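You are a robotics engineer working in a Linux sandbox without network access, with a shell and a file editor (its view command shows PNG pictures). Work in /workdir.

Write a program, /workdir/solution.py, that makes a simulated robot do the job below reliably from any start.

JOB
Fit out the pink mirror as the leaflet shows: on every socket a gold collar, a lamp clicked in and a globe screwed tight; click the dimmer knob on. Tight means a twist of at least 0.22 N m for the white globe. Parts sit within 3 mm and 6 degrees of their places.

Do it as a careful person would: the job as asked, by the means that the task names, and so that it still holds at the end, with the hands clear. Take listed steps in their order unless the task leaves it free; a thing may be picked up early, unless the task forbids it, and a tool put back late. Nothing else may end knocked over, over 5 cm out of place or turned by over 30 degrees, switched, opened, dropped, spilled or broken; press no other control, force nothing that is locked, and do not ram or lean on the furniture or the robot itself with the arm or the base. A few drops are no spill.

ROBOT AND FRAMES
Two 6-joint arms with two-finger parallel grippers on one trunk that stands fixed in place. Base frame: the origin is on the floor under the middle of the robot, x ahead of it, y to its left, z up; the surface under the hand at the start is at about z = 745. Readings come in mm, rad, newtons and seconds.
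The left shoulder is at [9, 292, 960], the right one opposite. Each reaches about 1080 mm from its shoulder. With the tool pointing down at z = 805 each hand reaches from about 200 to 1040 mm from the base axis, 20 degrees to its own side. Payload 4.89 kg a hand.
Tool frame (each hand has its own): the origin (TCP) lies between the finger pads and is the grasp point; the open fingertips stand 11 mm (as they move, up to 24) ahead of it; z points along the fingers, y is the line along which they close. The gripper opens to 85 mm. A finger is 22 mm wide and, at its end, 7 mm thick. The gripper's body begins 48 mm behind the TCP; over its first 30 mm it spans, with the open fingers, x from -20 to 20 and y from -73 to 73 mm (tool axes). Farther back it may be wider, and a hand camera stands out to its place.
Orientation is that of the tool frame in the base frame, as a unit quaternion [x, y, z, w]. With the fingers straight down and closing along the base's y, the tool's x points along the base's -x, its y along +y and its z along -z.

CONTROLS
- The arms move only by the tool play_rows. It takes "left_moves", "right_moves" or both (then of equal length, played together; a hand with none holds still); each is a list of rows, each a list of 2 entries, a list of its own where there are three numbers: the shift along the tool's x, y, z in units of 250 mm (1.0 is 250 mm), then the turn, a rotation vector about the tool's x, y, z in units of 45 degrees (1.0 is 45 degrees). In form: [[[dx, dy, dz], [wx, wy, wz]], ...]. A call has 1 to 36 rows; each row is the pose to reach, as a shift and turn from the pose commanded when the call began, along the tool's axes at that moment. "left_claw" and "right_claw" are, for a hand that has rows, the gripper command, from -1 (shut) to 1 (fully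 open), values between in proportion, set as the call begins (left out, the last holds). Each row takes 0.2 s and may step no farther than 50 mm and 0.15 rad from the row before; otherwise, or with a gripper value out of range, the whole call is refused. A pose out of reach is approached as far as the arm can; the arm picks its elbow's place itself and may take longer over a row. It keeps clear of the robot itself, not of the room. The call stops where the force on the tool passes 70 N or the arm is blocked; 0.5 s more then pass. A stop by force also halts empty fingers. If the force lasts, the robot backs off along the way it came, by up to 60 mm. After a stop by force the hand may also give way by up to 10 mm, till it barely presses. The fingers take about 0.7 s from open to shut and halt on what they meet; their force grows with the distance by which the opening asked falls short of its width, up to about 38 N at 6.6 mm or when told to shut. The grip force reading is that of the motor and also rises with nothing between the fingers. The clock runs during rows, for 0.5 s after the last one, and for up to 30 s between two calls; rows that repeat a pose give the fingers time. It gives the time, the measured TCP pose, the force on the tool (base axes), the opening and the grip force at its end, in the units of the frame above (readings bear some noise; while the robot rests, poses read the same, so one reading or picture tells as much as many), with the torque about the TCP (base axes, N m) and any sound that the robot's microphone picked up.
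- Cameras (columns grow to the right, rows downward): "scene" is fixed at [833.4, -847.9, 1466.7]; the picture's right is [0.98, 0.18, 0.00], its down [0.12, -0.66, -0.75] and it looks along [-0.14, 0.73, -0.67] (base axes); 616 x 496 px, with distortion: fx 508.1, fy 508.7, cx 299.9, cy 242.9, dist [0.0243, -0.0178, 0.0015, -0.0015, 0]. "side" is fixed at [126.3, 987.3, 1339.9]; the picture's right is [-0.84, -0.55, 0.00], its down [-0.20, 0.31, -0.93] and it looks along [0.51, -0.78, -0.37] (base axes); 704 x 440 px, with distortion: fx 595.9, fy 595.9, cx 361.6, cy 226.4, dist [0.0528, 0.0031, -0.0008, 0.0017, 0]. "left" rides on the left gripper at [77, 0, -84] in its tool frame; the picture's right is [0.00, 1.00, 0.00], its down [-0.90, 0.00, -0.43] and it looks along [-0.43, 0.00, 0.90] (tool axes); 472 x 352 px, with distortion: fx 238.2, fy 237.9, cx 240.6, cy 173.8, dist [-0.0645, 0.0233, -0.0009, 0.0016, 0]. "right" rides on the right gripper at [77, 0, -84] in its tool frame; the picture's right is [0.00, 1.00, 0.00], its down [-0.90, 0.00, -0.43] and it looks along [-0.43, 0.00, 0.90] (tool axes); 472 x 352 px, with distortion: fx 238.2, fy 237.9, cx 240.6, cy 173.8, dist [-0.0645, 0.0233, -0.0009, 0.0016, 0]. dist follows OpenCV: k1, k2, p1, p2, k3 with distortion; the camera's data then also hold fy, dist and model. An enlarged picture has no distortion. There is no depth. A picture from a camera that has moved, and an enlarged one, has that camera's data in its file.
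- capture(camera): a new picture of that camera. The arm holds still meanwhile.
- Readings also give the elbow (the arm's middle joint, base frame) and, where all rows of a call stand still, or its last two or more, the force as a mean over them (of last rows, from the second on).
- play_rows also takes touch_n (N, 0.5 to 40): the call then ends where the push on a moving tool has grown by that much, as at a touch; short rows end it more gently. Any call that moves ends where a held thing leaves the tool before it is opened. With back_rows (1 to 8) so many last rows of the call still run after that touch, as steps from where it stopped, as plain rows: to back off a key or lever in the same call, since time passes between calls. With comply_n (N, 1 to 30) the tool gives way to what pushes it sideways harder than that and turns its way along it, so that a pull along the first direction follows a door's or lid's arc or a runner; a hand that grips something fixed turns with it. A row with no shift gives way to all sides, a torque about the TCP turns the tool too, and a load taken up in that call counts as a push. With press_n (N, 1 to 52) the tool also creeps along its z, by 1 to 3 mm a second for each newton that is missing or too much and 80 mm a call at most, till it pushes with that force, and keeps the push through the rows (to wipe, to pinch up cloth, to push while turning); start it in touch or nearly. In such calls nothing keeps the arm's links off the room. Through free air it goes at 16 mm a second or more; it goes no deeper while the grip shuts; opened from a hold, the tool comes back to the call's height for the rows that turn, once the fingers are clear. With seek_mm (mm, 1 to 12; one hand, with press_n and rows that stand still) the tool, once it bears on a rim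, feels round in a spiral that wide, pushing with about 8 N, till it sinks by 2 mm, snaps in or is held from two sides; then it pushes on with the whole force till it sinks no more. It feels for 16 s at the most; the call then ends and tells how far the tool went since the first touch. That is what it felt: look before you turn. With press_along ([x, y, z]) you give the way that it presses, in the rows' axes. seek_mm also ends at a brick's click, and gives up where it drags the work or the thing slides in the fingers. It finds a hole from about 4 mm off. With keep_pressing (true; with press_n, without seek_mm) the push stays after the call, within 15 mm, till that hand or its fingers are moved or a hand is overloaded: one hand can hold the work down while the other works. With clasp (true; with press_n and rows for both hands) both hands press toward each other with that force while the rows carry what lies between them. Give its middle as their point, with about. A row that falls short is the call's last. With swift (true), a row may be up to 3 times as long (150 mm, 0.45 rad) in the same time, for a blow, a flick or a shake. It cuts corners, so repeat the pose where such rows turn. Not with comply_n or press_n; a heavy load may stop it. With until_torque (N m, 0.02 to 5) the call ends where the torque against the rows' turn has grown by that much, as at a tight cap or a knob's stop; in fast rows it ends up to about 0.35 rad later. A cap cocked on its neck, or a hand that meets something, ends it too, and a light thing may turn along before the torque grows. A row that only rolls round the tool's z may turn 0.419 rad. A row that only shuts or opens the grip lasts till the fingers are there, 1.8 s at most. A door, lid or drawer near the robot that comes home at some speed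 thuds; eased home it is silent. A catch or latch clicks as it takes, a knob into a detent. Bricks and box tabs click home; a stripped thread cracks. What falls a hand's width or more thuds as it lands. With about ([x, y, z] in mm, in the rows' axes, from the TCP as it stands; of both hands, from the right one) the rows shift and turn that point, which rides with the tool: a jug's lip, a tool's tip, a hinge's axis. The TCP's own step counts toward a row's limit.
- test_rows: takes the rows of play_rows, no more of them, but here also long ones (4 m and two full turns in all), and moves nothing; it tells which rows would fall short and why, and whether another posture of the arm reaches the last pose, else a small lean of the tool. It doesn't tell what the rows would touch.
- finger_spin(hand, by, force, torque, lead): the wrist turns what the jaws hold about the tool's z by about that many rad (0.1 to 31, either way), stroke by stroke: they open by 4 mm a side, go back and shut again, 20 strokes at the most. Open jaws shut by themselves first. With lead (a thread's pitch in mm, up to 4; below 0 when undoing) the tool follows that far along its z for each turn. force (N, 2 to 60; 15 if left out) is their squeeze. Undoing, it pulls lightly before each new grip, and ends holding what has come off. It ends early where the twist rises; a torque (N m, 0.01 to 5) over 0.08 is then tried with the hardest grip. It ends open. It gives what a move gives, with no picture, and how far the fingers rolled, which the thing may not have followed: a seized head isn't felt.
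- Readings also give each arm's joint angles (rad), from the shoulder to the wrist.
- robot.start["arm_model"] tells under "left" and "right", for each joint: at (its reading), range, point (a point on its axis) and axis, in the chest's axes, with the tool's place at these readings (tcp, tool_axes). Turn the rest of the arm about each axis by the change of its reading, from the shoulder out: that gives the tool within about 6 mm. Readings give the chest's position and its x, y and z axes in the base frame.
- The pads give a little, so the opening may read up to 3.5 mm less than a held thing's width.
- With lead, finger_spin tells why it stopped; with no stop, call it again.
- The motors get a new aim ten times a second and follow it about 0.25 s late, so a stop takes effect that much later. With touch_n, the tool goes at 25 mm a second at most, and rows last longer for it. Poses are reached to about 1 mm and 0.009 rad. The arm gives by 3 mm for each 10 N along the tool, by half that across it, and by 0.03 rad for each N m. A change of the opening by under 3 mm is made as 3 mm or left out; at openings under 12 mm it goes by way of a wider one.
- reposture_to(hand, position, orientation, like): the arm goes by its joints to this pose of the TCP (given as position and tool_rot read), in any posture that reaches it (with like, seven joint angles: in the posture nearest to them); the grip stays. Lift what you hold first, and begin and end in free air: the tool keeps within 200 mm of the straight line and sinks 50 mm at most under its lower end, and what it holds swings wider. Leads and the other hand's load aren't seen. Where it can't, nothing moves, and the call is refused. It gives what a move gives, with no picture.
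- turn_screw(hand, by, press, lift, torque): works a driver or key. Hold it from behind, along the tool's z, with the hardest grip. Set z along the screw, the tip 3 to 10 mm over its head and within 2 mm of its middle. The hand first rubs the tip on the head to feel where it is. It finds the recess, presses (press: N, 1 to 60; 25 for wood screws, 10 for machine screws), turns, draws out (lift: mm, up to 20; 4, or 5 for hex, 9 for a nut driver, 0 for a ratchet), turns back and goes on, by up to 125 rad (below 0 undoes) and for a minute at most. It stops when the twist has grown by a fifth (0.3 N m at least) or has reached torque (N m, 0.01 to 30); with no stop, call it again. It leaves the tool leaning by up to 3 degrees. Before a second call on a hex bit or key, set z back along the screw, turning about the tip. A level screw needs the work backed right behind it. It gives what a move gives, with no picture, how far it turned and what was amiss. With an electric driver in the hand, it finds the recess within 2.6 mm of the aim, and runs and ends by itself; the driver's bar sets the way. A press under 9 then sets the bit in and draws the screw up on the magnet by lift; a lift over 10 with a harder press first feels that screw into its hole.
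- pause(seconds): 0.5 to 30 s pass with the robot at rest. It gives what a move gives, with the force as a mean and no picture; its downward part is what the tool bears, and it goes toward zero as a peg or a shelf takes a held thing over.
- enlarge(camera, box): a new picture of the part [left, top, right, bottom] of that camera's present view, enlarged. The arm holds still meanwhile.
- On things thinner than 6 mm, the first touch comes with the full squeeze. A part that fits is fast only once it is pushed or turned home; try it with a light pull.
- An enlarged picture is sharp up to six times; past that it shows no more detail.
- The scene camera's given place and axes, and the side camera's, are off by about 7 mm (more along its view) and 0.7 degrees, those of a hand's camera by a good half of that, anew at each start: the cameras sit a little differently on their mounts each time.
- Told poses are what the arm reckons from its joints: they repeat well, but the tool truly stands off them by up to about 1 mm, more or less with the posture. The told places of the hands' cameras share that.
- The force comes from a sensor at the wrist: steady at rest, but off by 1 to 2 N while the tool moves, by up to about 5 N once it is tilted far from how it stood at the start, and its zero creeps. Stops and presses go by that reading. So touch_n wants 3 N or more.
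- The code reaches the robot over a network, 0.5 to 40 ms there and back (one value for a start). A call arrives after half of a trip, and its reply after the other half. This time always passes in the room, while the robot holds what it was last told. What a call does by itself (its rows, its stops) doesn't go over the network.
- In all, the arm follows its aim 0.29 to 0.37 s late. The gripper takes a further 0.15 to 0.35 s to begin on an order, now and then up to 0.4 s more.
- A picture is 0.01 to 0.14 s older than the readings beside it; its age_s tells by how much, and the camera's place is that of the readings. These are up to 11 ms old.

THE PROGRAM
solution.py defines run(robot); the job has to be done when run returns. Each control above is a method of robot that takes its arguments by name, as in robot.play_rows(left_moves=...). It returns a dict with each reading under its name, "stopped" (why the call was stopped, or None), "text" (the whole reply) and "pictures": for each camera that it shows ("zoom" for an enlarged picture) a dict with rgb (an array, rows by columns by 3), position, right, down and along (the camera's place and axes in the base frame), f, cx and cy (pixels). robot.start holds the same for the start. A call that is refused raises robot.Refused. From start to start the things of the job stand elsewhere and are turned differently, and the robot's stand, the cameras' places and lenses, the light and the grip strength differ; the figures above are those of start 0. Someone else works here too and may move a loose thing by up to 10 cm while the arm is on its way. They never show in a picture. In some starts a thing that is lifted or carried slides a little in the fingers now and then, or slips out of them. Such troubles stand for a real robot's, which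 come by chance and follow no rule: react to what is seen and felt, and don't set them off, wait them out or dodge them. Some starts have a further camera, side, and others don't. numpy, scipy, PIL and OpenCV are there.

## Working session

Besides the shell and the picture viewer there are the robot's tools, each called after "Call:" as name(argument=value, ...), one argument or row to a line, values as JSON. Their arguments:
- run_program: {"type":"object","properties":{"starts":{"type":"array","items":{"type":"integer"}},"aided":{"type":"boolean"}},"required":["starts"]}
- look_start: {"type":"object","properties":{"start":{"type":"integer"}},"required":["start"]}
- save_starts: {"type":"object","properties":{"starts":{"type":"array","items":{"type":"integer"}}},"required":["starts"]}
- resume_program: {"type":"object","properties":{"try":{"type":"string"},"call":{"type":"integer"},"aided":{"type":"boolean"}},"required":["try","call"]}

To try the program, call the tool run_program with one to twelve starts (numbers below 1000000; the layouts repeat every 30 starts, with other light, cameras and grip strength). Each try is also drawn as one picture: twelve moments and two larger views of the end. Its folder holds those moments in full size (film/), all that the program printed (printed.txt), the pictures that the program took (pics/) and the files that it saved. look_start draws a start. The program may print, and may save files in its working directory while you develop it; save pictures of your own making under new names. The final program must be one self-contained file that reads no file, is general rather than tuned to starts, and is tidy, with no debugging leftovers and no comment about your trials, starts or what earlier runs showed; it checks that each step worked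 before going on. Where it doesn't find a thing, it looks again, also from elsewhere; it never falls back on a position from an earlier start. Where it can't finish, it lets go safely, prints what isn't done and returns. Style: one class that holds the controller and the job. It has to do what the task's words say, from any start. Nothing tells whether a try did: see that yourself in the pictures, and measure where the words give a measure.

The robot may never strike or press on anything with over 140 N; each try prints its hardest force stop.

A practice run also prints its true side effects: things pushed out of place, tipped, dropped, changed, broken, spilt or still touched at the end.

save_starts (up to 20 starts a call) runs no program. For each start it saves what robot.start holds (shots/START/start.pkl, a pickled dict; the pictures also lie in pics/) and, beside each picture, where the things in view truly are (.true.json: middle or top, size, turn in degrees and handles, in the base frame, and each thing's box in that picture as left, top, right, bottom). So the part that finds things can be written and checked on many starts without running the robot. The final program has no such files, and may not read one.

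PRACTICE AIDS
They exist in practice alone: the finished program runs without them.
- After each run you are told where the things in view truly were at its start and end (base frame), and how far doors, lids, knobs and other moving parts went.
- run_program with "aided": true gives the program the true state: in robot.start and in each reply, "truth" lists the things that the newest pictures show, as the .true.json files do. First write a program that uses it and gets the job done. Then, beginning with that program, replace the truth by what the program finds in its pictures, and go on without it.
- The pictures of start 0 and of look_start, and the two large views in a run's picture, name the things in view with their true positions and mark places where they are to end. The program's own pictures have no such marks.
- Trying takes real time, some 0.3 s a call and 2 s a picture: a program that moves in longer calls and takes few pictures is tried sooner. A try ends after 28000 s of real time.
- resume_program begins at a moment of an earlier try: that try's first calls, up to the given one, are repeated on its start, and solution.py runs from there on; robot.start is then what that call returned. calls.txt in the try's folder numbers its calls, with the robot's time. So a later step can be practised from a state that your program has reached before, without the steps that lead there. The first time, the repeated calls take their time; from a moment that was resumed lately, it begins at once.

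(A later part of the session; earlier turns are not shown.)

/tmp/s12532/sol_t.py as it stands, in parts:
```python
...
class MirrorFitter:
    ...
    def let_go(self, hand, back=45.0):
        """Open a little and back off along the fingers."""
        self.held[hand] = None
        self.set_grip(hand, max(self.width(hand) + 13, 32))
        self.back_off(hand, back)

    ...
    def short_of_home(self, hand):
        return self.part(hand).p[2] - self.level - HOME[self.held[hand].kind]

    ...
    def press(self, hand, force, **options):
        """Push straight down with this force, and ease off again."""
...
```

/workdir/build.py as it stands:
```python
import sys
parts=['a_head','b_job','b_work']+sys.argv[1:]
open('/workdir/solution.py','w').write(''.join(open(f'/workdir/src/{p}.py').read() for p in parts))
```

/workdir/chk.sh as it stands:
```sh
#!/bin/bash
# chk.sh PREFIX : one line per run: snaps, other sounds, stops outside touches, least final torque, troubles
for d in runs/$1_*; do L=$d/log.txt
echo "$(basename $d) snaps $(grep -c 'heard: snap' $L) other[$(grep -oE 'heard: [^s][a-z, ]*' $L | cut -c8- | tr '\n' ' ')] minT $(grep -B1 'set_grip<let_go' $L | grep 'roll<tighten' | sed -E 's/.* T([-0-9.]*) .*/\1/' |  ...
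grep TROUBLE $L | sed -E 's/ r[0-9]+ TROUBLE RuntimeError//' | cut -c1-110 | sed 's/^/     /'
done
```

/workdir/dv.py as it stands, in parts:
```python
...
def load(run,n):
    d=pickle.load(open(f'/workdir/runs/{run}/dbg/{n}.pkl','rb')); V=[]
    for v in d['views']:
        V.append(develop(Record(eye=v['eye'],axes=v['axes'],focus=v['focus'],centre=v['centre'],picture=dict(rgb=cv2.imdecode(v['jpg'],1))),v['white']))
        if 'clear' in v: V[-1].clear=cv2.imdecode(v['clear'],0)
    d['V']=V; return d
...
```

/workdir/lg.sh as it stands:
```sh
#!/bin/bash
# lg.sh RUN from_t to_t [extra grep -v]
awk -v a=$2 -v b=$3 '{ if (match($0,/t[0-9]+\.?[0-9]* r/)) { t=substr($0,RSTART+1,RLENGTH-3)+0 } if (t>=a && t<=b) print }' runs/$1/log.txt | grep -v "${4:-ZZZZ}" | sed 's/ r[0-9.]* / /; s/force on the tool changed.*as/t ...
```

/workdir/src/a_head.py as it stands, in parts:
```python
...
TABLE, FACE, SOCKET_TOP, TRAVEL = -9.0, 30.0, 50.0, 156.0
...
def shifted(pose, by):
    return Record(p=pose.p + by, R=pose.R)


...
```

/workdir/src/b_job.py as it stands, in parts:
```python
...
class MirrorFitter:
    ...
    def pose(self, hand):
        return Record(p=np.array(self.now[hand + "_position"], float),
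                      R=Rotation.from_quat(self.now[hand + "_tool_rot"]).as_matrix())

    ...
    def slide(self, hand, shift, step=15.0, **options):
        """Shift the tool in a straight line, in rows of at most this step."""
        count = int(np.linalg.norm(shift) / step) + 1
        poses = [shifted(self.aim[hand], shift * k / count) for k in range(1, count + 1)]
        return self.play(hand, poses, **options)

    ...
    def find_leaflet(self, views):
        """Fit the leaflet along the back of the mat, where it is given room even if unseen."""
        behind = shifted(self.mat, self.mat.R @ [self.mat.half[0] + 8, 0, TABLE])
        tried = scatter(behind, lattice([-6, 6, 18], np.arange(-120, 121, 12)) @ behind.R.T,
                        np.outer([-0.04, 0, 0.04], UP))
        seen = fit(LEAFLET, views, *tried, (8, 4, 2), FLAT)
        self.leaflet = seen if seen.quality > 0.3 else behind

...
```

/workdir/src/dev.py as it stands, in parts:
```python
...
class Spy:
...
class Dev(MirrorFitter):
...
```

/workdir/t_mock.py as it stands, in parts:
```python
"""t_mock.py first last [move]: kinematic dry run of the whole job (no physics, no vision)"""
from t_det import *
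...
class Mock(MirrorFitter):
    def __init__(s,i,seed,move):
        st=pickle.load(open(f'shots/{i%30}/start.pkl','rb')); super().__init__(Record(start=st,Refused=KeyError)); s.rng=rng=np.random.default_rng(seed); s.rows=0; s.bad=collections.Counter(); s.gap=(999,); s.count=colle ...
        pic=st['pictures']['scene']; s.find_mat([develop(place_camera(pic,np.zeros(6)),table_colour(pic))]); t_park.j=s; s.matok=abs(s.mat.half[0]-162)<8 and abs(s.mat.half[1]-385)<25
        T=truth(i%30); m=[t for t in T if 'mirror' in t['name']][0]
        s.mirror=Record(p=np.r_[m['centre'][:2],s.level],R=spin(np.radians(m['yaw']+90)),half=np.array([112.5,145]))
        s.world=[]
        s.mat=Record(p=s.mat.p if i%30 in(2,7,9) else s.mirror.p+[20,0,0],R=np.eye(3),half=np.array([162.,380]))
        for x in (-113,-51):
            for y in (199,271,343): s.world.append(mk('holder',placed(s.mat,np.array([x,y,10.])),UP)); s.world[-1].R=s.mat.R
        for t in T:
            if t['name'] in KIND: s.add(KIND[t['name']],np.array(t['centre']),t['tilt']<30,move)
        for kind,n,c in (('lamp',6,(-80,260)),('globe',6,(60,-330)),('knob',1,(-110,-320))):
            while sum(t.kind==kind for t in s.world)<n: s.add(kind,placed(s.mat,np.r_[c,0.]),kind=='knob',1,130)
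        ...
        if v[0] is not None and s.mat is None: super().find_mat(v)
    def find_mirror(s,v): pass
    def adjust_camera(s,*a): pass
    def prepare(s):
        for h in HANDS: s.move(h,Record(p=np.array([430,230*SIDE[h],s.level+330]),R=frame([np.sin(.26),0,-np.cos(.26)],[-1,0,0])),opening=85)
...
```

Call:
resume_program(
  try="041_start169",
  call=364,
)

```text
start 169: the program ran to its end; ended at 578 s after 12 calls; force stops 0; side effects: none; picture: runs/043_start169/film.png
truly, at the start (base frame, mm): pink vanity mirror middle [705.0, 60.0, 779.0], turned -90.0 degrees; gold collar middle [893.0, 439.0, 755.0], turned 158.0 degrees; gold collar middle [827.0, 363.0, 758.0], turned 136.0 degrees; gold collar middle [830.0, 261.0, 758.0], turned -90.0 degrees; gold collar middle [764.0, 437.0, 758.0], turned -131.0 degrees; gold collar middle [721.0, 358.0, 758.0], turned -67.0 degrees; gold collar middle [730.0, 273.0, 758.0], turned 72.0 degrees; yellow lamp capsule middle [817.0, 461.0, 752.0], turned 44.0 degrees; white globe middle [844.0, -150.0, 775.0], turned 4.0 degrees; yellow lamp capsule middle [685.0, 453.0, 754.0], turned 26.0 degrees; white globe middle [729.0, -255.0, 775.0], turned -80.0 degrees; yellow lamp capsule middle [940.0, 345.0, 753.0], turned -27.0 degrees; white globe middle [788.0, -295.0, 775.0], turned 179.0 degrees; yellow lamp capsule middle [665.0, 308.0, 761.0], turned -10.0 degrees; white globe middle [725.0, -140.0, 781.0], turned -90.0 degrees; yellow lamp capsule middle [544.0, 349.0, 752.0], turned -180.0 degrees
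truly, at the end (base frame, mm): pink vanity mirror middle [705.0, 60.0, 779.0], turned -90.0 degrees; gold collar middle [628.0, -55.0, 788.0], turned 58.0 degrees; gold collar middle [627.0, 174.0, 788.0], turned 163.0 degrees; gold collar middle [783.0, -55.0, 788.0], turned -108.0 degrees; gold collar middle [783.0, 176.0, 788.0], turned -150.0 degrees; gold collar middle [705.0, 175.0, 788.0], turned -60.0 degrees; gold collar middle [705.0, -55.0, 788.0], turned 79.0 degrees; yellow lamp capsule middle [705.0, 175.0, 814.0], turned 90.0 degrees; white globe middle [844.0, -150.0, 775.0], turned 4.0 degrees; yellow lamp capsule middle [685.0, 453.0, 754.0], turned 26.0 degrees; white globe middle [729.0, -255.0, 775.0], turned -80.0 degrees; yellow lamp capsule middle [783.0, -55.0, 814.0], turned -94.0 degrees; white globe middle [788.0, -295.0, 775.0], turned 179.0 degrees; yellow lamp capsule middle [783.0, 175.0, 814.0], turned -90.0 degrees; white globe middle [725.0, -140.0, 781.0], turned -90.0 degrees; yellow lamp capsule middle [705.0, -55.0, 814.0], turned 89.0 degrees
resume /workdir/runs/041_start169/ck/557.3.pkl 557.3
```

Call:
resume_program(
  try="041_start166",
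  call=388,
)

```text
start 166: the program ran to its end; ended at 714 s after 51 calls; force stops 0; side effects: none; picture: runs/044_start166/film.png
truly, at the start (base frame, mm): pink vanity mirror middle [705.0, 10.0, 779.0], turned -90.0 degrees; gold collar middle [845.0, 344.0, 758.0], turned 175.0 degrees; gold collar middle [830.0, 283.0, 758.0], turned -90.0 degrees; gold collar middle [830.0, 211.0, 758.0], turned -90.0 degrees; gold collar middle [756.0, 355.0, 758.0], turned -90.0 degrees; gold collar middle [731.0, 285.0, 758.0], turned -123.0 degrees; gold collar middle [742.0, 197.0, 758.0], turned 131.0 degrees; yellow lamp capsule middle [838.0, 401.0, 752.0], turned 101.0 degrees; white globe middle [810.0, -190.0, 781.0], turned -90.0 degrees; yellow lamp capsule middle [907.0, 238.0, 753.0], turned -155.0 degrees; white globe middle [718.0, -352.0, 775.0], turned -140.0 degrees; yellow lamp capsule middle [675.0, 211.0, 774.0], turned -90.0 degrees; white globe middle [900.0, -247.0, 770.0], turned -104.0 degrees; yellow lamp capsule middle [533.0, 224.0, 753.0], turned 105.0 degrees; white globe middle [725.0, -190.0, 781.0], turned -90.0 degrees; yellow lamp capsule middle [531.0, 265.0, 752.0], turned 163.0 degrees
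truly, at the end (base frame, mm): pink vanity mirror middle [705.0, 10.0, 779.0], turned -90.0 degrees; gold collar middle [705.0, 125.0, 788.0], turned 149.0 degrees; gold collar middle [626.0, -105.0, 788.0], turned -89.0 degrees; gold collar middle [783.0, -105.0, 788.0], turned -111.0 degrees; gold collar middle [628.0, 125.0, 788.0], turned -44.0 degrees; gold collar middle [783.0, 124.0, 788.0], turned -102.0 degrees; gold collar middle [705.0, -105.0, 788.0], turned 165.0 degrees; yellow lamp capsule middle [627.0, -105.0, 814.0], turned -90.0 degrees; white globe middle [810.0, -190.0, 781.0], turned -90.0 degrees; yellow lamp capsule middle [627.0, 125.0, 814.0], turned 89.0 degrees; white globe middle [718.0, -352.0, 775.0], turned -140.0 degrees; yellow lamp capsule middle [782.0, -106.0, 815.0], turned -85.0 degrees; white globe middle [901.0, -247.0, 770.0], turned -105.0 degrees; yellow lamp capsule middle [783.0, 124.0, 814.0], turned 90.0 degrees; white globe middle [725.0, -190.0, 781.0], turned -90.0 degrees; yellow lamp capsule middle [705.0, -105.0, 814.0], turned 91.0 degrees
resume /workdir/runs/041_start166/ck/619.2.pkl 619.2
```

```bash
cd /workdir && W=260 ./lg.sh 042_start166 0 9999 'travel<\|park<'; echo; W=260 ./lg.sh 043_start169 0 9999 'travel<\|park<'; echo; W=200 ./lg.sh 044_start166 0 9999 'travel<\|park<\|FIT' | head -50
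```

```text
@t285 install right 1 ck 285.2
 FIT1 hover SOCKET q0.67 d[-1.8 -2.8 0. ] tilt0.0
 FIT2 gauge lamp q0.59 d[-1.7 0.2 -0. ] tilt0.2
@t292 held right [-1.4 0.5 39.4] axis [ 0.9 -0.4 -57.3] blade 135
 #5 t293.4 settle<line_up r n5 p[783.1 -106.6 853.7] F[-0.5 0.0 0.9] T0.0 w13.6/28 q-0.55 
 #6 t294.5 settle<line_up r n2 p[782.0 -105.9 853.9] F[-0.7 -0.7 0.1] T0.0 w13.6/27 q-0.55 
@t294 middle [ 782.5 -105.1 803.6] off [-0.9 -1.4 0. ]
 short 10.9
 #7 t296.6 feel<lower r n7 touch_n=5 p[782.4 -105.5 843.2] F[-0.9 -0.1 1.3] T0.01 w13.6/28 q-0.55 row 7 (right) touch 
 short 0.2
 #8 t299.6 press<click_in r n12 press_n=25 p[782.5 -104.9 841.0] F[-5.6 -0.5 24.3] T0.02 w13.6/28 q-0.55 ['heard: snap']
 #9 t300.5 press<click_in r n1 p[782.5 -104.9 841.0] F[-2.8 0.6 13.9] T0.03 w13.6/28 q-0.55 
 #10 t302.2 set_grip<let_go r n1 claw=-0.25 p[782.4 -105.0 841.0] F[-1.2 -0.5 0.8] T0.02 w32.5/0 q-0.55 
 #11 t303.3 back_off<let_go r n2 p[782.3 -104.7 879.3] F[-0.7 -0.5 0.1] T-0.01 w32.5/0 q-0.55 
@t303 DONE
 #12 t307.3 park r n16 p[448.2 -739.8 957.8] F[-0.9 0.1 0.2] T0.0 w32.5/0 q-0.27 

@t557 install left 0 ck 557.3
 FIT1 hover SOCKET q0.74 d[-0.6 -0.9 0. ] tilt0.0
 FIT2 gauge lamp q0.50 d[-0.3 -0.9 -0. ] tilt0.6
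@t564 held left [ 0.4 -0.3 40.3] axis [ 0.9 -0. -57.3] blade -78
 #5 t565.4 settle<line_up l n5 p[784.6 175.3 855.7] F[-0.1 -0.6 -0.4] T-0.02 w13.2/28 q0.35 
 #6 t566.5 settle<line_up l n2 p[784.5 175.1 854.8] F[-0.2 0.0 0.1] T0.0 w13.2/28 q0.35 
@t566 middle [783.3 174.5 803.4] off [-0.3 -0.5 0. ]
 short 11.1
 #7 t568.1 feel<lower l n8 touch_n=5 p[784.5 175.3 850.3] F[-0.8 -0.6 0.4] T0.0 w13.2/28 q0.35 row 6 (left) touch w 
 short 6.6
 #8 t571.2 press<click_in l n12 press_n=30 seek_mm=4 p[783.9 175.1 842.2] F[-3.2 0.3 0.0] T-0.01 w13.2/28 q0.35 row 12 (left hand): it sank and bears again or is held from two ['the left tool went since the first touch: [-0.4 -0.1 -8.1]' 'heard: snap']
 #9 t572.0 press<click_in l n1 p[783.9 175.1 842.2] F[-3.6 0.6 0.3] T-0.02 w13.2/28 q0.35 
 #10 t573.4 set_grip<let_go l n1 claw=-0.25 p[784.8 174.6 842.9] F[-0.9 -0.5 -0.2] T-0.03 w32.3/0 q0.35 
 #11 t574.4 back_off<let_go l n2 p[785.6 174.8 888.1] F[0.2 0.0 -0.3] T-0.01 w32.3/0 q0.35 
@t574 DONE
 #12 t578.0 park l n15 p[449.2 740.5 958.6] F[-0.4 -0.7 -0.2] T-0.04 w32.3/0 q-0.27 

@t619 fit_one lamp vacant [4] known 1 ck 619.2
 STOCK1 l[908 248 752] 93 q0.57
@t627 nudge left lamp [907.6 247.9 751.6]
@t627 nudged False [0. 0. 0.]
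@t627 pick lamp [907.6 247.9 751.6] tilt 93 left shift cost 48.7 lean 0 open 21 place None
 #9 t636.4 feel<pick l n10 touch_n=5 p[908.1 250.1 771.9] F[-0.6 0.1 0.1] T0.03 w21.3/0 q-1.56 
 #10 t637.7 set_grip<close_on l n1 claw=-1.0 p[908.0 250.1 771.8] F[-0.5 0.2 0.1] T0.04 w13.6/28 q-1.56 
 #11 t638.5 pick<pick l n1 p[907.5 250.5 817.5] F[-0.1 0.2 0.0] T0.01 w13.6/28 q-1.56 
@t638 held left [-19.5 -0. 19.4] axis [57.2 0. 2.7] blade -177
 #13 t646.7 feel<set_down l n29 touch_n=5 p[508.7 250.9 772.6] F[0.1 0.1 0.6] T0.02 w13.3/28 q-0.28 row 21 (left) touch 
 #14 t647.5 set_down l n1 p[508.7 250.9 772.6] F[0.2 0.6 0.3] T0.04 w13.3/28 q-0.28 
 #15 t648.8 set_grip<let_go l n1 claw=-0.25 p[508.7 250.9 772.7] F[0.1 0.3 0.3] T0.03 w32.5/0 q-0.28 
 #16 t649.9 back_off<let_go l n2 p[510.9 249.9 818.1] F[0.2 0.5 -0.1] T0.02 w32.5/0 q-0.28 
@t650 fit_one lamp vacant [4] known 1 ck 649.9
 STOCK3 h[612 284 764] 0 q0.58; l[510 250 752] 93 q0.50
@t663 pick lamp [510.3 249.5 751.6] tilt 93 right pass cost 0.1 lean 0 open 28 place 4
 #26 t671.2 feel<pick r n10 touch_n=5 p[528.0 242.6 770.7] F[-0.5 -0.9 0.5] T0.01 w27.6/0 q-2.00 
 #27 t672.7 set_grip<close_on r n1 claw=-1.0 p[528.0 242.6 770.6] F[-0.2 -0.9 0.5] T0.02 w14.7/28 q-2.00 
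 #28 t673.6 pick<pick r n1 p[527.6 242.4 815.6] F[-0.3 -0.5 0.4] T-0.01 w14.7/28 q-2.00 
@t674 held right [-0.8 0. 18.1] axis [-57.2 -0.1 3.2] blade -4
 #30 t681.3 hand_over l n18 claw=-0.29 p[529.3 66.9 952.3] F[-3.2 -0.2 1.8] T0.31 w29.0/0 q0.13 
 #33 t684.9 settle<hand_over l n4 touch_n=8 p[529.1 28.4 916.0] F[-3.0 -0.3 1.6] T0.31 w29.0/0 q0.24 
 #34 t685.9 settle<hand_over l n2 p[529.1 28.5 914.8] F[-3.1 -0.3 1.6] T0.33 w29.0/0 q0.23 
 #35 t687.2 set_grip<close_on l n1 claw=-1.0 p[529.1 28.2 915.2] F[-3.1 -1.7 3.3] T0.32 w13.6/28 q0.23 
 #36 t688.7 set_grip<hand_over r n1 claw=-0.18 p[529.5 -13.7 901.4] F[0.1 -1.4 -0.6] T-0.02 w34.3/0 q-1.29 
 #37 t690.0 hand_over r n3 claw=1.0 p[529.4 -34.9 921.4] F[1.0 -0.8 -0.9] T0.07 w85.0/0 q-1.35 
@t690 held left [ 1.2 2.5 37.7] axis [ -0.8 -2.2 -57.2] blade 72
@t690 install left 4 ck 690.0
@t697 held left [ 0.7 1.6 37.7] axis [ 0.6 -2.1 -57.3] blade 72
 #44 t698.4 settle<line_up l n5 p[629.1 125.9 852.7] F[0.2 0.2 0.3] T0.02 w13.6/28 q-0.05 
 #45 t699.5 settle<line_up l n2 p[627.6 125.4 852.9] F[-0.4 0.5 0.0] T0.03 w13.6/29 q-0.04 
@t700 middle [627.2 126.1 803.6] off [1. 0.4 0. ]
 short 11.6
 #46 t700.9 feel<lower l n8 touch_n=5 p[627.7 125.4 850.2] F[-0.2 0.2 1.1] T0.04 w13.6/28 q-0.04 row 4 (left) touch w 
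 short 8.9
 #47 t707.0 press<click_in l n12 press_n=30 seek_mm=4 p[627.3 126.5 837.5] F[0.2 0.1 2.5] T0.03 w13.6/28 q-0.04 row 12 (left hand): it sank and bears again or is held from two ['the left tool went sin
 #48 t707.8 press<click_in l n1 p[627.3 126.6 837.5] F[-0.1 0.0 0.3] T0.04 w13.6/28 q-0.04 
 #49 t709.1 set_grip<let_go l n1 claw=-0.25 p[627.3 126.6 837.5] F[-0.2 0.4 0.2] T0.04 w32.5/0 q-0.04 
 #50 t710.2 back_off<let_go l n2 p[627.9 128.2 882.8] F[-0.4 0.5 -0.3] T0.02 w32.5/0 q-0.04 
@t710 DONE
 #51 t713.9 park l n15 p[449.7 741.2 958.0] F[-0.7 0.0 -0.6] T0.03 w32.5/0 q-0.27 
```

```bash
cd /workdir && cat > src/d_x.py <<'EOF'
def run(robot):
    t = robot.start['t']
    src, hand, place = min({314.9: ('041_start166', 'right', 1), 586.5: ('041_start169', 'left', 0), 464.1: ('040_start154', 'right', 0), 496.5: ('040_start159', 'left', 0)}.items(), key=lambda kv: abs(kv[0] - t))[1]
    j = Dev.__new__(Dev); j.robot = Spy(robot); j.T0 = time.time(); j.misses = []; j.clicks = 0
    f = max((f for f in glob.glob(f'/workdir/runs/{src}/ck/*.pkl') if float(os.path.basename(f)[:-4]) < t), key=lambda f: float(os.path.basename(f)[:-4]))
    vars(j).update(pickle.load(open(f, 'rb'))); j.now.update(robot.start); j.aim[hand] = j.pose(hand)
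    j.leaflet = shifted(j.mat, j.mat.R @ [j.mat.half[0] + 8, 0, TABLE])
    j.short_of_home(hand)
    j.slide(hand, np.multiply(j.now[hand + "_wrist_force"], [0.15, 0.15, 0]))
    j.press(hand, 25)
    print('clicks', j.clicks); j.let_go(hand)
EOF
python3 build.py dev d_x
```

```text
(no output)
```

Call:
resume_program(
  try="041_start166",
  call=216,
)

```text
start 166: the program ran to its end; ended at 322 s after 5 calls; force stops 0; side effects: none; picture: runs/045_start166/film.png
truly, at the start (base frame, mm): pink vanity mirror middle [705.0, 10.0, 779.0], turned -90.0 degrees; gold collar middle [845.0, 344.0, 758.0], turned 175.0 degrees; gold collar middle [830.0, 283.0, 758.0], turned -90.0 degrees; gold collar middle [830.0, 211.0, 758.0], turned -90.0 degrees; gold collar middle [756.0, 355.0, 758.0], turned -90.0 degrees; gold collar middle [731.0, 285.0, 758.0], turned -123.0 degrees; gold collar middle [742.0, 197.0, 758.0], turned 131.0 degrees; yellow lamp capsule middle [838.0, 401.0, 752.0], turned 101.0 degrees; white globe middle [810.0, -190.0, 781.0], turned -90.0 degrees; yellow lamp capsule middle [907.0, 238.0, 753.0], turned -155.0 degrees; white globe middle [718.0, -352.0, 775.0], turned -140.0 degrees; yellow lamp capsule middle [675.0, 211.0, 774.0], turned -90.0 degrees; white globe middle [900.0, -247.0, 770.0], turned -104.0 degrees; yellow lamp capsule middle [533.0, 224.0, 753.0], turned 105.0 degrees; white globe middle [725.0, -190.0, 781.0], turned -90.0 degrees; yellow lamp capsule middle [531.0, 265.0, 752.0], turned 163.0 degrees
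truly, at the end (base frame, mm): pink vanity mirror middle [705.0, 9.0, 779.0], turned -90.0 degrees; gold collar middle [705.0, 125.0, 788.0], turned 149.0 degrees; gold collar middle [626.0, -105.0, 788.0], turned -89.0 degrees; gold collar middle [782.0, -105.0, 788.0], turned -111.0 degrees; gold collar middle [628.0, 125.0, 788.0], turned -44.0 degrees; gold collar middle [782.0, 124.0, 788.0], turned -102.0 degrees; gold collar middle [705.0, -105.0, 788.0], turned 165.0 degrees; yellow lamp capsule middle [838.0, 401.0, 752.0], turned 101.0 degrees; white globe middle [810.0, -190.0, 781.0], turned -90.0 degrees; yellow lamp capsule middle [907.0, 238.0, 753.0], turned -155.0 degrees; white globe middle [718.0, -352.0, 775.0], turned -140.0 degrees; yellow lamp capsule middle [782.0, -106.0, 814.0], turned -85.0 degrees; white globe middle [900.0, -247.0, 770.0], turned -104.0 degrees; yellow lamp capsule middle [533.0, 224.0, 753.0], turned 105.0 degrees; white globe middle [725.0, -190.0, 781.0], turned -90.0 degrees; yellow lamp capsule middle [531.0, 265.0, 752.0], turned 163.0 degrees
clicks 1
```

Call:
resume_program(
  try="041_start169",
  call=375,
)

```text
start 169: the program ran to its end; ended at 594 s after 5 calls; force stops 0; side effects: none; picture: runs/046_start169/film.png
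truly, at the start (base frame, mm): pink vanity mirror middle [705.0, 60.0, 779.0], turned -90.0 degrees; gold collar middle [893.0, 439.0, 755.0], turned 158.0 degrees; gold collar middle [827.0, 363.0, 758.0], turned 136.0 degrees; gold collar middle [830.0, 261.0, 758.0], turned -90.0 degrees; gold collar middle [764.0, 437.0, 758.0], turned -131.0 degrees; gold collar middle [721.0, 358.0, 758.0], turned -67.0 degrees; gold collar middle [730.0, 273.0, 758.0], turned 72.0 degrees; yellow lamp capsule middle [817.0, 461.0, 752.0], turned 44.0 degrees; white globe middle [844.0, -150.0, 775.0], turned 4.0 degrees; yellow lamp capsule middle [685.0, 453.0, 754.0], turned 26.0 degrees; white globe middle [729.0, -255.0, 775.0], turned -80.0 degrees; yellow lamp capsule middle [940.0, 345.0, 753.0], turned -27.0 degrees; white globe middle [788.0, -295.0, 775.0], turned 179.0 degrees; yellow lamp capsule middle [665.0, 308.0, 761.0], turned -10.0 degrees; white globe middle [725.0, -140.0, 781.0], turned -90.0 degrees; yellow lamp capsule middle [544.0, 349.0, 752.0], turned -180.0 degrees
truly, at the end (base frame, mm): pink vanity mirror middle [705.0, 60.0, 779.0], turned -90.0 degrees; gold collar middle [628.0, -55.0, 788.0], turned 58.0 degrees; gold collar middle [627.0, 175.0, 788.0], turned 163.0 degrees; gold collar middle [783.0, -55.0, 788.0], turned -108.0 degrees; gold collar middle [783.0, 176.0, 788.0], turned -150.0 degrees; gold collar middle [704.0, 175.0, 788.0], turned -59.0 degrees; gold collar middle [705.0, -54.0, 788.0], turned 79.0 degrees; yellow lamp capsule middle [705.0, 175.0, 814.0], turned 90.0 degrees; white globe middle [844.0, -150.0, 775.0], turned 4.0 degrees; yellow lamp capsule middle [686.0, 453.0, 754.0], turned 26.0 degrees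; white globe middle [729.0, -255.0, 775.0], turned -80.0 degrees; yellow lamp capsule middle [784.0, -54.0, 814.0], turned -94.0 degrees; white globe middle [788.0, -295.0, 775.0], turned 179.0 degrees; yellow lamp capsule middle [783.0, 175.0, 815.0], turned -93.0 degrees; white globe middle [725.0, -140.0, 781.0], turned -90.0 degrees; yellow lamp capsule middle [706.0, -55.0, 814.0], turned 89.0 degrees
clicks 0
```

Call:
resume_program(
  try="040_start154",
  call=312,
)

```text
start 154: the program ran to its end; ended at 472 s after 5 calls; force stops 0; side effects: none; picture: runs/047_start154/film.png
truly, at the start (base frame, mm): pink vanity mirror middle [655.0, 60.0, 779.0], turned -90.0 degrees; gold collar middle [847.0, 387.0, 755.0], turned 29.0 degrees; gold collar middle [780.0, 333.0, 758.0], turned -90.0 degrees; gold collar middle [780.0, 261.0, 758.0], turned -90.0 degrees; gold collar middle [728.0, 412.0, 758.0], turned 6.0 degrees; gold collar middle [630.0, 437.0, 758.0], turned -123.0 degrees; gold collar middle [706.0, 261.0, 758.0], turned -90.0 degrees; yellow lamp capsule middle [656.0, 292.0, 761.0], turned 93.0 degrees; white globe middle [771.0, -130.0, 775.0], turned 4.0 degrees; yellow lamp capsule middle [655.0, 369.0, 761.0], turned 81.0 degrees; white globe middle [752.0, -375.0, 766.0], turned -159.0 degrees; yellow lamp capsule middle [651.0, 324.0, 761.0], turned 2.0 degrees; white globe middle [874.0, -201.0, 766.0], turned -2.0 degrees; yellow lamp capsule middle [533.0, 291.0, 761.0], turned -21.0 degrees; white globe middle [675.0, -140.0, 781.0], turned -90.0 degrees; yellow lamp capsule middle [527.0, 228.0, 761.0], turned -32.0 degrees
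truly, at the end (base frame, mm): pink vanity mirror middle [656.0, 58.0, 779.0], turned -90.0 degrees; gold collar middle [577.0, 173.0, 788.0], turned 32.0 degrees; gold collar middle [734.0, -58.0, 788.0], turned -126.0 degrees; gold collar middle [656.0, 173.0, 788.0], turned -39.0 degrees; gold collar middle [655.0, -57.0, 788.0], turned -4.0 degrees; gold collar middle [577.0, -58.0, 788.0], turned 162.0 degrees; gold collar middle [734.0, 172.0, 788.0], turned -66.0 degrees; yellow lamp capsule middle [657.0, 292.0, 761.0], turned 93.0 degrees; white globe middle [771.0, -130.0, 775.0], turned 3.0 degrees; yellow lamp capsule middle [656.0, 173.0, 814.0], turned 90.0 degrees; white globe middle [752.0, -375.0, 766.0], turned -159.0 degrees; yellow lamp capsule middle [651.0, 323.0, 761.0], turned 2.0 degrees; white globe middle [874.0, -201.0, 766.0], turned -2.0 degrees; yellow lamp capsule middle [656.0, -57.0, 814.0], turned -89.0 degrees; white globe middle [675.0, -140.0, 781.0], turned -90.0 degrees; yellow lamp capsule middle [734.0, -57.0, 814.0], turned -90.0 degrees
clicks 1
```

```bash
cd /workdir && for r in runs/04[5-7]_*; do echo $r; W=260 ./lg.sh $(basename $r) 0 9999; done
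```

```text
runs/045_start166
 short -1.3
 #1 t315.7 r n1 p[781.1 -105.6 841.7] F[-0.6 -3.6 5.1] T-0.01 w13.6/28 q-0.48 
 #2 t318.8 press r n12 press_n=25 p[781.1 -105.5 840.1] F[-1.8 -3.7 24.4] T0.01 w13.6/28 q-0.48 ['heard: snap']
 #3 t319.7 press r n1 p[781.2 -105.5 840.1] F[0.8 -2.5 13.2] T0.0 w13.6/28 q-0.48 
 #4 t321.4 set_grip<let_go r n1 claw=-0.25 p[781.1 -105.5 840.0] F[-1.1 -0.2 0.1] T0.02 w32.5/0 q-0.48 
 #5 t322.4 back_off<let_go r n2 p[780.2 -104.1 878.0] F[-0.5 -0.2 -0.3] T-0.03 w32.5/0 q-0.48 
runs/046_start169
 short -1.2
 #1 t587.4 l n1 p[784.7 175.2 842.6] F[-5.1 3.4 4.8] T-0.01 w13.2/28 q0.34 
 #2 t590.4 press l n12 press_n=25 p[786.0 175.1 839.7] F[-7.5 6.3 23.7] T-0.05 w13.2/28 q0.34 
 #3 t591.2 press l n1 p[785.9 175.1 839.9] F[-3.1 4.8 13.4] T-0.03 w13.2/28 q0.34 
 #4 t593.4 set_grip<let_go l n1 claw=-0.25 p[785.7 175.4 840.7] F[-0.6 -0.4 -0.4] T-0.01 w32.3/0 q0.34 
 #5 t594.4 back_off<let_go l n2 p[786.1 173.4 877.6] F[-0.2 0.1 -0.2] T-0.04 w32.3/0 q0.33 
runs/047_start154
 short 0.5
 #1 t464.9 r n1 p[657.8 173.3 842.0] F[-5.5 -0.5 4.6] T-0.04 w13.3/34 q0.42 
 #2 t467.9 press r n12 press_n=25 p[657.8 173.8 840.6] F[-9.4 -2.1 23.8] T-0.02 w13.3/34 q0.42 ['heard: snap']
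 #3 t468.7 press r n1 p[657.9 173.8 840.6] F[-7.9 -0.2 14.7] T-0.02 w13.3/35 q0.42 
 #4 t470.6 set_grip<let_go r n1 claw=-0.25 p[657.8 173.7 840.6] F[0.9 -1.0 -0.5] T-0.02 w32.0/0 q0.42 
 #5 t471.6 back_off<let_go r n2 p[661.0 172.7 878.2] F[-0.1 -1.2 -0.9] T-0.01 w32.0/0 q0.42 
```

```bash
cd /workdir; ./chk.sh 041 | grep -A3 "start163\|start173\|start171" | cut -c1-150; t=$(grep TROUBLE runs/041_start163/log.txt | head -1 | sed -E 's/@t([0-9]+).*/\1/'); W=170 ./lg.sh 041_start163 $((t-32)) $((t+45)) 'travel<\|park<'; t=$(grep TROUBLE runs/041_start173/log.txt | head -1 | sed -E 's/@t([0-9]+).*/\1/'); W=190 ./lg.sh 041_start173 $((t-10)) $((t+18)) 'travel<\|park<'
```

```text
041_start163 snaps 7 other[] minT 0.36 of 6 seeks 6 reinstalls 0 nudges 1 slid 0 maxcost 13.0
     @t680 the globe lies badly in the right hand
041_start165 snaps 7 other[] minT 0.39 of 6 seeks 4 reinstalls 0 nudges 0 slid 0 maxcost 2.9
041_start166 snaps 6 other[] minT 0.38 of 6 seeks 5 reinstalls 0 nudges 0 slid 0 maxcost 60.9
--
041_start171 snaps 7 other[] minT 0.36 of 6 seeks 6 reinstalls 0 nudges 1 slid 0 maxcost 44.9
041_start172 snaps 7 other[] minT 0.36 of 6 seeks 3 reinstalls 0 nudges 1 slid 0 maxcost 5.9
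     @t215 the left hand was stopped: stopped in row 1 (left hand): the held thing left the tool; the commanded pos
041_start173 snaps 7 other[] minT 0.36 of 6 seeks 1 reinstalls 0 nudges 1 slid 0 maxcost 14.2
     @t134 the collar is not where it was
     @t225 the collar is no longer there
     @t269 the fingers met something beside the collar
 STOCK94 g[ 716 -128 775] 91 q0.66
@t656 pick globe [ 716.1 -127.7 775.2] tilt 91 right pass cost 0.3 lean 0 open 57 place 0
 FIT95 pick globe q0.47 d[ 2.5 0.4 -0. ] tilt1.9
 #434 t670.0 feel<pick r n10 touch_n=5 p[717.6 -127.9 783.6] F[-0.1 -0.1 0.0] T0.02 w57.1/0 q-2.06 
 #435 t671.9 set_grip<close_on r n1 claw=-1.0 p[717.7 -127.8 783.9] F[-0.4 -0.3 0.1] T0.02 w44.1/40 q-2.06 
 #436 t672.8 pick<pick r n1 p[717.7 -127.9 828.3] F[0.0 0.0 0.1] T0.0 w44.1/40 q-2.06 
@t673 held right [30.7 0. 8.2] axis [-57.3 -0. 1.1] blade 21
 #438 t679.7 hand_over l n18 claw=0.46 p[430.7 68.3 955.2] F[2.2 1.5 0.4] T-0.18 w62.4/0 q0.17 
 FIT96 gauge globe q0.54 d[-1.7 6.9 -7. ] tilt19.2
@t680 TROUBLE RuntimeError the globe lies badly in the right hand
 #443 t691.0 feel<set_down r n29 touch_n=5 p[411.5 21.9 775.5] F[0.5 -0.5 0.8] T0.02 w44.1/40 q-0.23 row 21 (right) touch 
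 #444 t691.9 set_down<free_hands r n1 p[411.5 21.8 775.5] F[0.5 -0.3 0.1] T0.02 w44.1/40 q-0.23 
 #445 t693.1 set_grip<let_go r n1 claw=0.34 p[411.5 21.8 775.5] F[0.2 -0.3 -0.3] T0.03 w57.5/0 q-0.23 
 #446 t694.2 back_off<let_go r n2 p[415.9 26.9 820.4] F[0.7 -0.4 -1.0] T0.0 w57.5/0 q-0.22 
@t694 fit_one globe vacant [0 1 2 3 4 5] known 6 ck 694.2
 STOCK97 g[ 631 -124 775] 78 q0.76
@t699 pick globe [ 631.4 -124.2 775.3] tilt 78 right shift cost 13.0 lean 12 open 50 place None
 FIT98 pick globe q0.71 d[ 0.1 0.6 -0. ] tilt0.2
 #453 t705.8 feel<pick r n10 touch_n=5 p[629.0 -121.8 788.5] F[-0.2 1.0 1.2] T-0.03 w50.4/0 q-2.16 
 #454 t707.9 set_grip<close_on r n1 claw=-1.0 p[629.2 -121.6 789.0] F[-0.3 1.0 3.9] T-0.03 w44.1/40 q-2.16 
 #455 t708.8 pick<pick r n1 p[629.4 -121.8 832.8] F[0.0 1.0 0.2] T-0.06 w44.1/40 q-2.17 
@t709 held right [-25.1 17.1 15.3] axis [ 47.4 -32.1 -2.5] blade -105
 #457 t717.9 feel<set_down r n28 touch_n=5 p[634.3 -148.9 789.3] F[0.1 -0.4 1.1] T0.02 w44.1/40 q-0.18 row 20 (right) touch 
 #458 t718.7 set_down r n1 p[634.2 -148.9 789.3] F[0.4 -0.1 0.5] T0.03 w44.1/40 q-0.18 
 #459 t720.0 set_grip<let_go r n1 claw=0.34 p[633.2 -149.4 789.2] F[0.4 -0.4 0.6] T0.0 w57.5/0 q-0.18 
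 #460 t721.0 back_off<let_go r n2 p[635.9 -145.4 834.4] F[0.4 -0.5 0.0] T-0.01 w57.5/0 q-0.18 
@t721 fit_one globe vacant [0 1 2 3 4 5] known 6 ck 721.0
 STOCK18 c[858 28 759] 0 q0.47
@t132 pick collar [858. 27.9 759.3] tilt 0 right fit cost -0.3 lean 0 open 54 place 1
 FIT19 pick collar q0.06 d[ 1.3 -2.7 0. ] tilt0.0
@t134 TROUBLE RuntimeError the collar is not where it was
 #102 t135.2 back_off<free_hands r n2 p[852.8 23.5 871.4] F[-0.3 0.4 -0.2] T-0.01 w54.0/0 q-0.16 
@t135 fit_one collar vacant [1 2 3 4 5] known 5 ck 135.2
 STOCK20 c[831 447 757] 20 q0.68; c[897 336 757] 17 q0.64; l[750 387 760] 93 q0.54; c[828 363 759] 0 q0.44
@t146 pick collar [827.9 362.9 759.3] tilt 0 left fit cost -0.3 lean 0 open 54 place 1
 FIT21 pick collar q0.67 d[0.1 0.1 0. ] tilt0.2
 #110 t151.8 feel<pick l n10 touch_n=5 p[828.1 362.9 777.3] F[0.3 -0.3 0.1] T0.02 w54.5/0 q-0.10 
```

```bash
cd /workdir && python3 - <<'EOF'
s=open('t_mock.py').read()
s=s.replace("half=np.array([162.,380]))\n","half=np.array([162.,380])); s.leaflet=shifted(s.mat,np.array([170,rng.choice([0,0,-15,22,54]),TABLE]))\n",1)
s=s.replace("    def find_mirror(s,v): pass\n","    def find_mirror(s,v): pass\n    def find_leaflet(s,v): pass\n",1)
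open('t_mock.py','w').write(s)
EOF
sed -n 70,110p t_mock.py | cut -c1-220; timeout 500 python3 t_mock.py 0 15 2>&1 | cut -c1-220 | tail -20
```

```text
    def feel(s,h,goal,step=5):
        shift=goal-s.pose(h).p; who=sys._getframe(1).f_code.co_name; k={'touch_level':18/32,'set_down':45/52}.get(who,1); s.slide(h,shift*k,step); return k<1
    def take_stock(s,views,centre,half):
        seen=[copy.copy(t) for t in s.world if apart(t.core,centre)<half*.8]; w=[t for t in s.world if apart(t.core,centre)<half*.8]
        for t,r in zip(seen,w): t.real=r; t.failures=max([o.failures for o in s.things if apart(o.core,t.core)<5]+[0])
        s.things=seen+[o for o in s.things if apart(o.core,centre)>half*.8]; return seen
    def close_on(s,h,kind,pose,width): s.stop_at=width; r=super().close_on(h,kind,pose,width); s.stop_at=44; return r
    def pick(s,g):
        s.target=g.thing.real; s.count[g.thing.kind[0]+'-'+(g.use if g.place is not None else 'shift')]+=1
        if g.cost>CLASH: s.bad['clash %s %s'%(g.thing.kind,g.thing.core.round())]+=1
        super().pick(g); s.world=[t for t in s.world if t is not g.thing.real]
    def nudge(s,h,t):
        r=super().nudge(h,t); s.count['nudge']+=r; t.real.p,t.real.core=t.p,t.core; return r
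    def set_down(s,h):
        super().set_down(h); t=s.things[-1]; up=t.R[2,2]>.7; tilt,_,hh=[q for q in SHAPES[t.kind].poses if (q[0]==0)==(up and t.kind!='lamp')][0]
        s.world.append(mk(t.kind,np.r_[t.core[:2],s.floor(t.core)+hh],spin(bearing(t.R[:,2]))@rot([0,np.radians(tilt),0])@UP))
    def gauge(s,*a): return None
    def has_slid(s,*a): return False
    def find_blade(s,h,v): s.held[h].R=s.held[h].R@spin(s.rng.uniform(0,7)); return s.rng.uniform()<.5
    def lower(s,h,step): s.feel(h,s.pose(h).p-UP*(s.short_of_home(h)-5*(s.held[h].kind=='globe')),step); return 0
    def press(s,*a,**k): return True
    def screw_tight(s,h,place,m): s.strokes=0; super().screw_tight(h,place,m)
    def roll(s,h,by,step,rest=0,**o):
        r=super().roll(h,by,step,rest); s.strokes+='until_torque' in o; r['stopped']=s.strokes>3 and 'until_torque' in o; return r
    def tighten(s,h): return True
    def pull_mirror(s,far):
        s.count['pull']+=1; s.pulling=-s.outward(nearer_hand(s.post(far).p),s.post(far).p)*20; super().pull_mirror(far)
    def relocate_mirror(s,h): s.mirror.p=s.mirror.p+s.pulling; s.pulling=0; super().relocate_mirror(h)
    pulling=0
    def attempt(s,step,*a):
        if s.mishaps>5: return True
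        if s.mishaps==5 and step==s.fit_one: print('left',[(t.kind,(t.core-s.mat.p).round(),t.core.round()) for t in s.world if t.kind==a[0]])
        return super().attempt(step,*a)
if __name__=='__main__':
    a,b=map(int,sys.argv[1:3]); move=float(sys.argv[3]) if len(sys.argv)>3 else 0
    for i in range(a,b):
        t0=time.time(); j=Mock(i,i,move); sol_t.fit=ffit; out=io.StringIO()
        with contextlib.redirect_stdout(out): j.work()
        print(i,'t%.0f'%(j.rows*.2),'gap',j.gap if j.gap[0]<60 else j.gap[0],{k:v for k,v in j.count.items() if 'shift' in k or k in('nudge','pull')},dict(j.bad),{k:v for k,v in collections.Counter(out.getvalue().splitli
0 t406 gap (23, 'back_off<free_hands', 'left', (580, 71, 960)) {'c-shift': 1} {'hit click_in<install': 6} {'Mishap: the lamp did not go home': 2, 'Not done: 6 lamp(s) still to fit, 0 not known to be fast.': 1, 'Not done:
1 t410 gap (23, 'back_off<free_hands', 'left', (430, 71, 960)) {'l-shift': 1} {'hit click_in<install': 6} {'Mishap: the lamp did not go home': 2, 'Not done: 6 lamp(s) still to fit, 0 not known to be fast.': 1, 'Not done:
2 t450 gap (53, 'back_off<free_hands', 'left', (569, 71, 960)) {'pull': 1, 'c-shift': 2} {'hit click_in<install': 6, 'reach-end install': 6} {'Mishap: the lamp did not go home': 2, 'Not done: 6 lamp(s) still to fit, 0 no
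3 t388 gap (53, 'back_off<free_hands', 'left', (480, 71, 960)) {} {'hit click_in<install': 6} {'Mishap: the lamp did not go home': 2, 'Not done: 6 lamp(s) still to fit, 0 not known to be fast.': 1, 'Not done: 6 globe(s) 
4 t389 gap (53, 'back_off<free_hands', 'left', (480, 71, 960)) {} {'hit click_in<install': 6} {'Mishap: the lamp did not go home': 2, 'Not done: 6 lamp(s) still to fit, 0 not known to be fast.': 1, 'Not done: 6 globe(s) 
5 t366 gap (23, 'back_off<free_hands', 'right', (480, -71, 960)) {} {'hit click_in<install': 6} {'Mishap: the lamp did not go home': 2, 'Not done: 6 lamp(s) still to fit, 0 not known to be fast.': 1, 'Not done: 6 globe(s
6 t386 gap (53, 'back_off<free_hands', 'left', (530, 71, 960)) {} {'hit click_in<install': 6} {'Mishap: the lamp did not go home': 2, 'Not done: 6 lamp(s) still to fit, 0 not known to be fast.': 1, 'Not done: 6 globe(s) 
7 t392 gap (23, 'back_off<free_hands', 'left', (532, 71, 960)) {} {'hit click_in<install': 6} {'Mishap: the lamp did not go home': 2, 'Not done: 6 lamp(s) still to fit, 0 not known to be fast.': 1, 'Not done: 6 globe(s) 
8 t379 gap (23, 'back_off<free_hands', 'left', (530, 71, 960)) {} {'hit click_in<install': 6} {'Mishap: the lamp did not go home': 2, 'Not done: 6 lamp(s) still to fit, 0 not known to be fast.': 1, 'Not done: 6 globe(s) 
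9 t403 gap (23, 'back_off<free_hands', 'left', (539, 71, 960)) {'c-shift': 1} {'hit click_in<install': 6} {'Mishap: the lamp did not go home': 2, 'Not done: 6 lamp(s) still to fit, 0 not known to be fast.': 1, 'Not done:
10 t380 gap (23, 'back_off<free_hands', 'left', (530, 71, 960)) {} {'hit click_in<install': 6} {'Mishap: the lamp did not go home': 2, 'Not done: 6 lamp(s) still to fit, 0 not known to be fast.': 1, 'Not done: 6 globe(s)
11 t378 gap (53, 'back_off<free_hands', 'left', (480, 71, 960)) {} {'hit click_in<install': 6} {'Mishap: the lamp did not go home': 2, 'Not done: 6 lamp(s) still to fit, 0 not known to be fast.': 1, 'Not done: 6 globe(s)
12 t403 gap (23, 'back_off<free_hands', 'right', (430, -71, 960)) {'l-shift': 1} {'hit click_in<install': 6} {'Mishap: the lamp did not go home': 2, 'Not done: 6 lamp(s) still to fit, 0 not known to be fast.': 1, 'Not do
13 t389 gap (24, 'back_off<free_hands', 'left', (430, 71, 960)) {} {'leaflet feel<pick': 2, 'leaflet set_grip<close_on': 1, 'hit click_in<install': 6} {'Mishap: the lamp did not go home': 2, 'Not done: 6 lamp(s) still to
14 t451 gap (32, 'back_off<free_hands', 'right', (430, -71, 960)) {'l-shift': 2} {'hit click_in<install': 6} {'Mishap: the lamp did not go home': 2, 'Not done: 6 lamp(s) still to fit, 0 not known to be fast.': 1, 'Not do
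```

```bash
cd /workdir && sed -i 's/def press(s,\*a,\*\*k): return True/def press(s,*a,**k): s.clicks+=1/' t_mock.py && nproc && (for k in 0 4 8 12 16 20 24 27; do timeout 560 python3 t_mock.py $k $((k+4)) > /tmp/m$k.txt 2>&1 & done; wait; cat /tmp/m{0,4,8,12,16,20,24,27}.txt | cut -c1-230); python3 build.py dev d_full
```

```text
2
0 t969 gap 188 {'c-shift': 1, 'l-shift': 1} {} {}
1 t1024 gap 94 {'l-shift': 4} {} {}
2 t1030 gap 209 {'pull': 1, 'c-shift': 2, 'g-shift': 2} {} {}
3 t998 gap 160 {'l-shift': 2, 'nudge': 1} {} {}
4 t1015 gap 117 {'l-shift': 4} {} {}
5 t948 gap 106 {'l-shift': 1} {} {}
6 t981 gap 172 {'l-shift': 2, 'g-shift': 1} {} {}
7 t950 gap 245 {'l-shift': 1} {} {}
8 t970 gap 168 {'l-shift': 1} {} {}
9 t1001 gap 167 {'c-shift': 1, 'l-shift': 2} {} {}
10 t954 gap 194 {'l-shift': 1, 'nudge': 1} {} {}
11 t983 gap 82 {'l-shift': 1, 'g-shift': 1} {} {}
12 t948 gap 143 {'l-shift': 1} {} {}
13 t1042 gap 96 {'nudge': 2, 'l-shift': 1, 'g-shift': 1} {'leaflet feel<pick': 2, 'leaflet set_grip<close_on': 1, 'clash lamp [551. 238. 761.]': 1, 'hit feel<pick': 1} {}
14 t1024 gap 123 {'l-shift': 2} {} {}
15 t980 gap 93 {'l-shift': 3} {} {}
16 t973 gap 171 {'nudge': 0, 'l-shift': 1} {'clash lamp [1005.  242.  752.]': 1, 'leaflet feel<pick': 1, 'hit feel<pick': 1, 'leaflet set_grip<close_on': 1, 'hit set_grip<close_on': 1} {}
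17 t1006 gap 136 {'l-shift': 2, 'nudge': 0} {'clash lamp [584. 278. 761.]': 1} {}
18 t947 gap 95 {'nudge': 0, 'l-shift': 1} {'clash collar [647. 350. 760.]': 1, 'hit feel<pick': 1, 'hit set_grip<close_on': 1} {}
19 t949 gap 153 {'l-shift': 1} {} {}
20 t976 gap 171 {'l-shift': 1} {} {}
21 t982 gap 123 {'l-shift': 2} {} {}
22 t1032 gap 153 {'l-shift': 3, 'g-shift': 1} {} {}
23 t1001 gap 153 {'c-shift': 1, 'l-shift': 3} {} {}
24 t986 gap 209 {'c-shift': 1, 'l-shift': 1, 'g-shift': 1} {} {}
25 t1038 gap 95 {'l-shift': 3} {} {}
26 t918 gap 252 {'nudge': 1} {} {}
27 t968 gap 183 {'g-shift': 1} {} {}
27 t968 gap 183 {'g-shift': 1} {} {}
28 t978 gap 197 {'l-shift': 3} {} {}
29 t967 gap 185 {'l-shift': 1, 'g-shift': 1} {} {}
30 t967 gap 223 {'c-shift': 1, 'l-shift': 1} {'leaflet feel<pick': 2, 'leaflet set_grip<close_on': 1} {}
```

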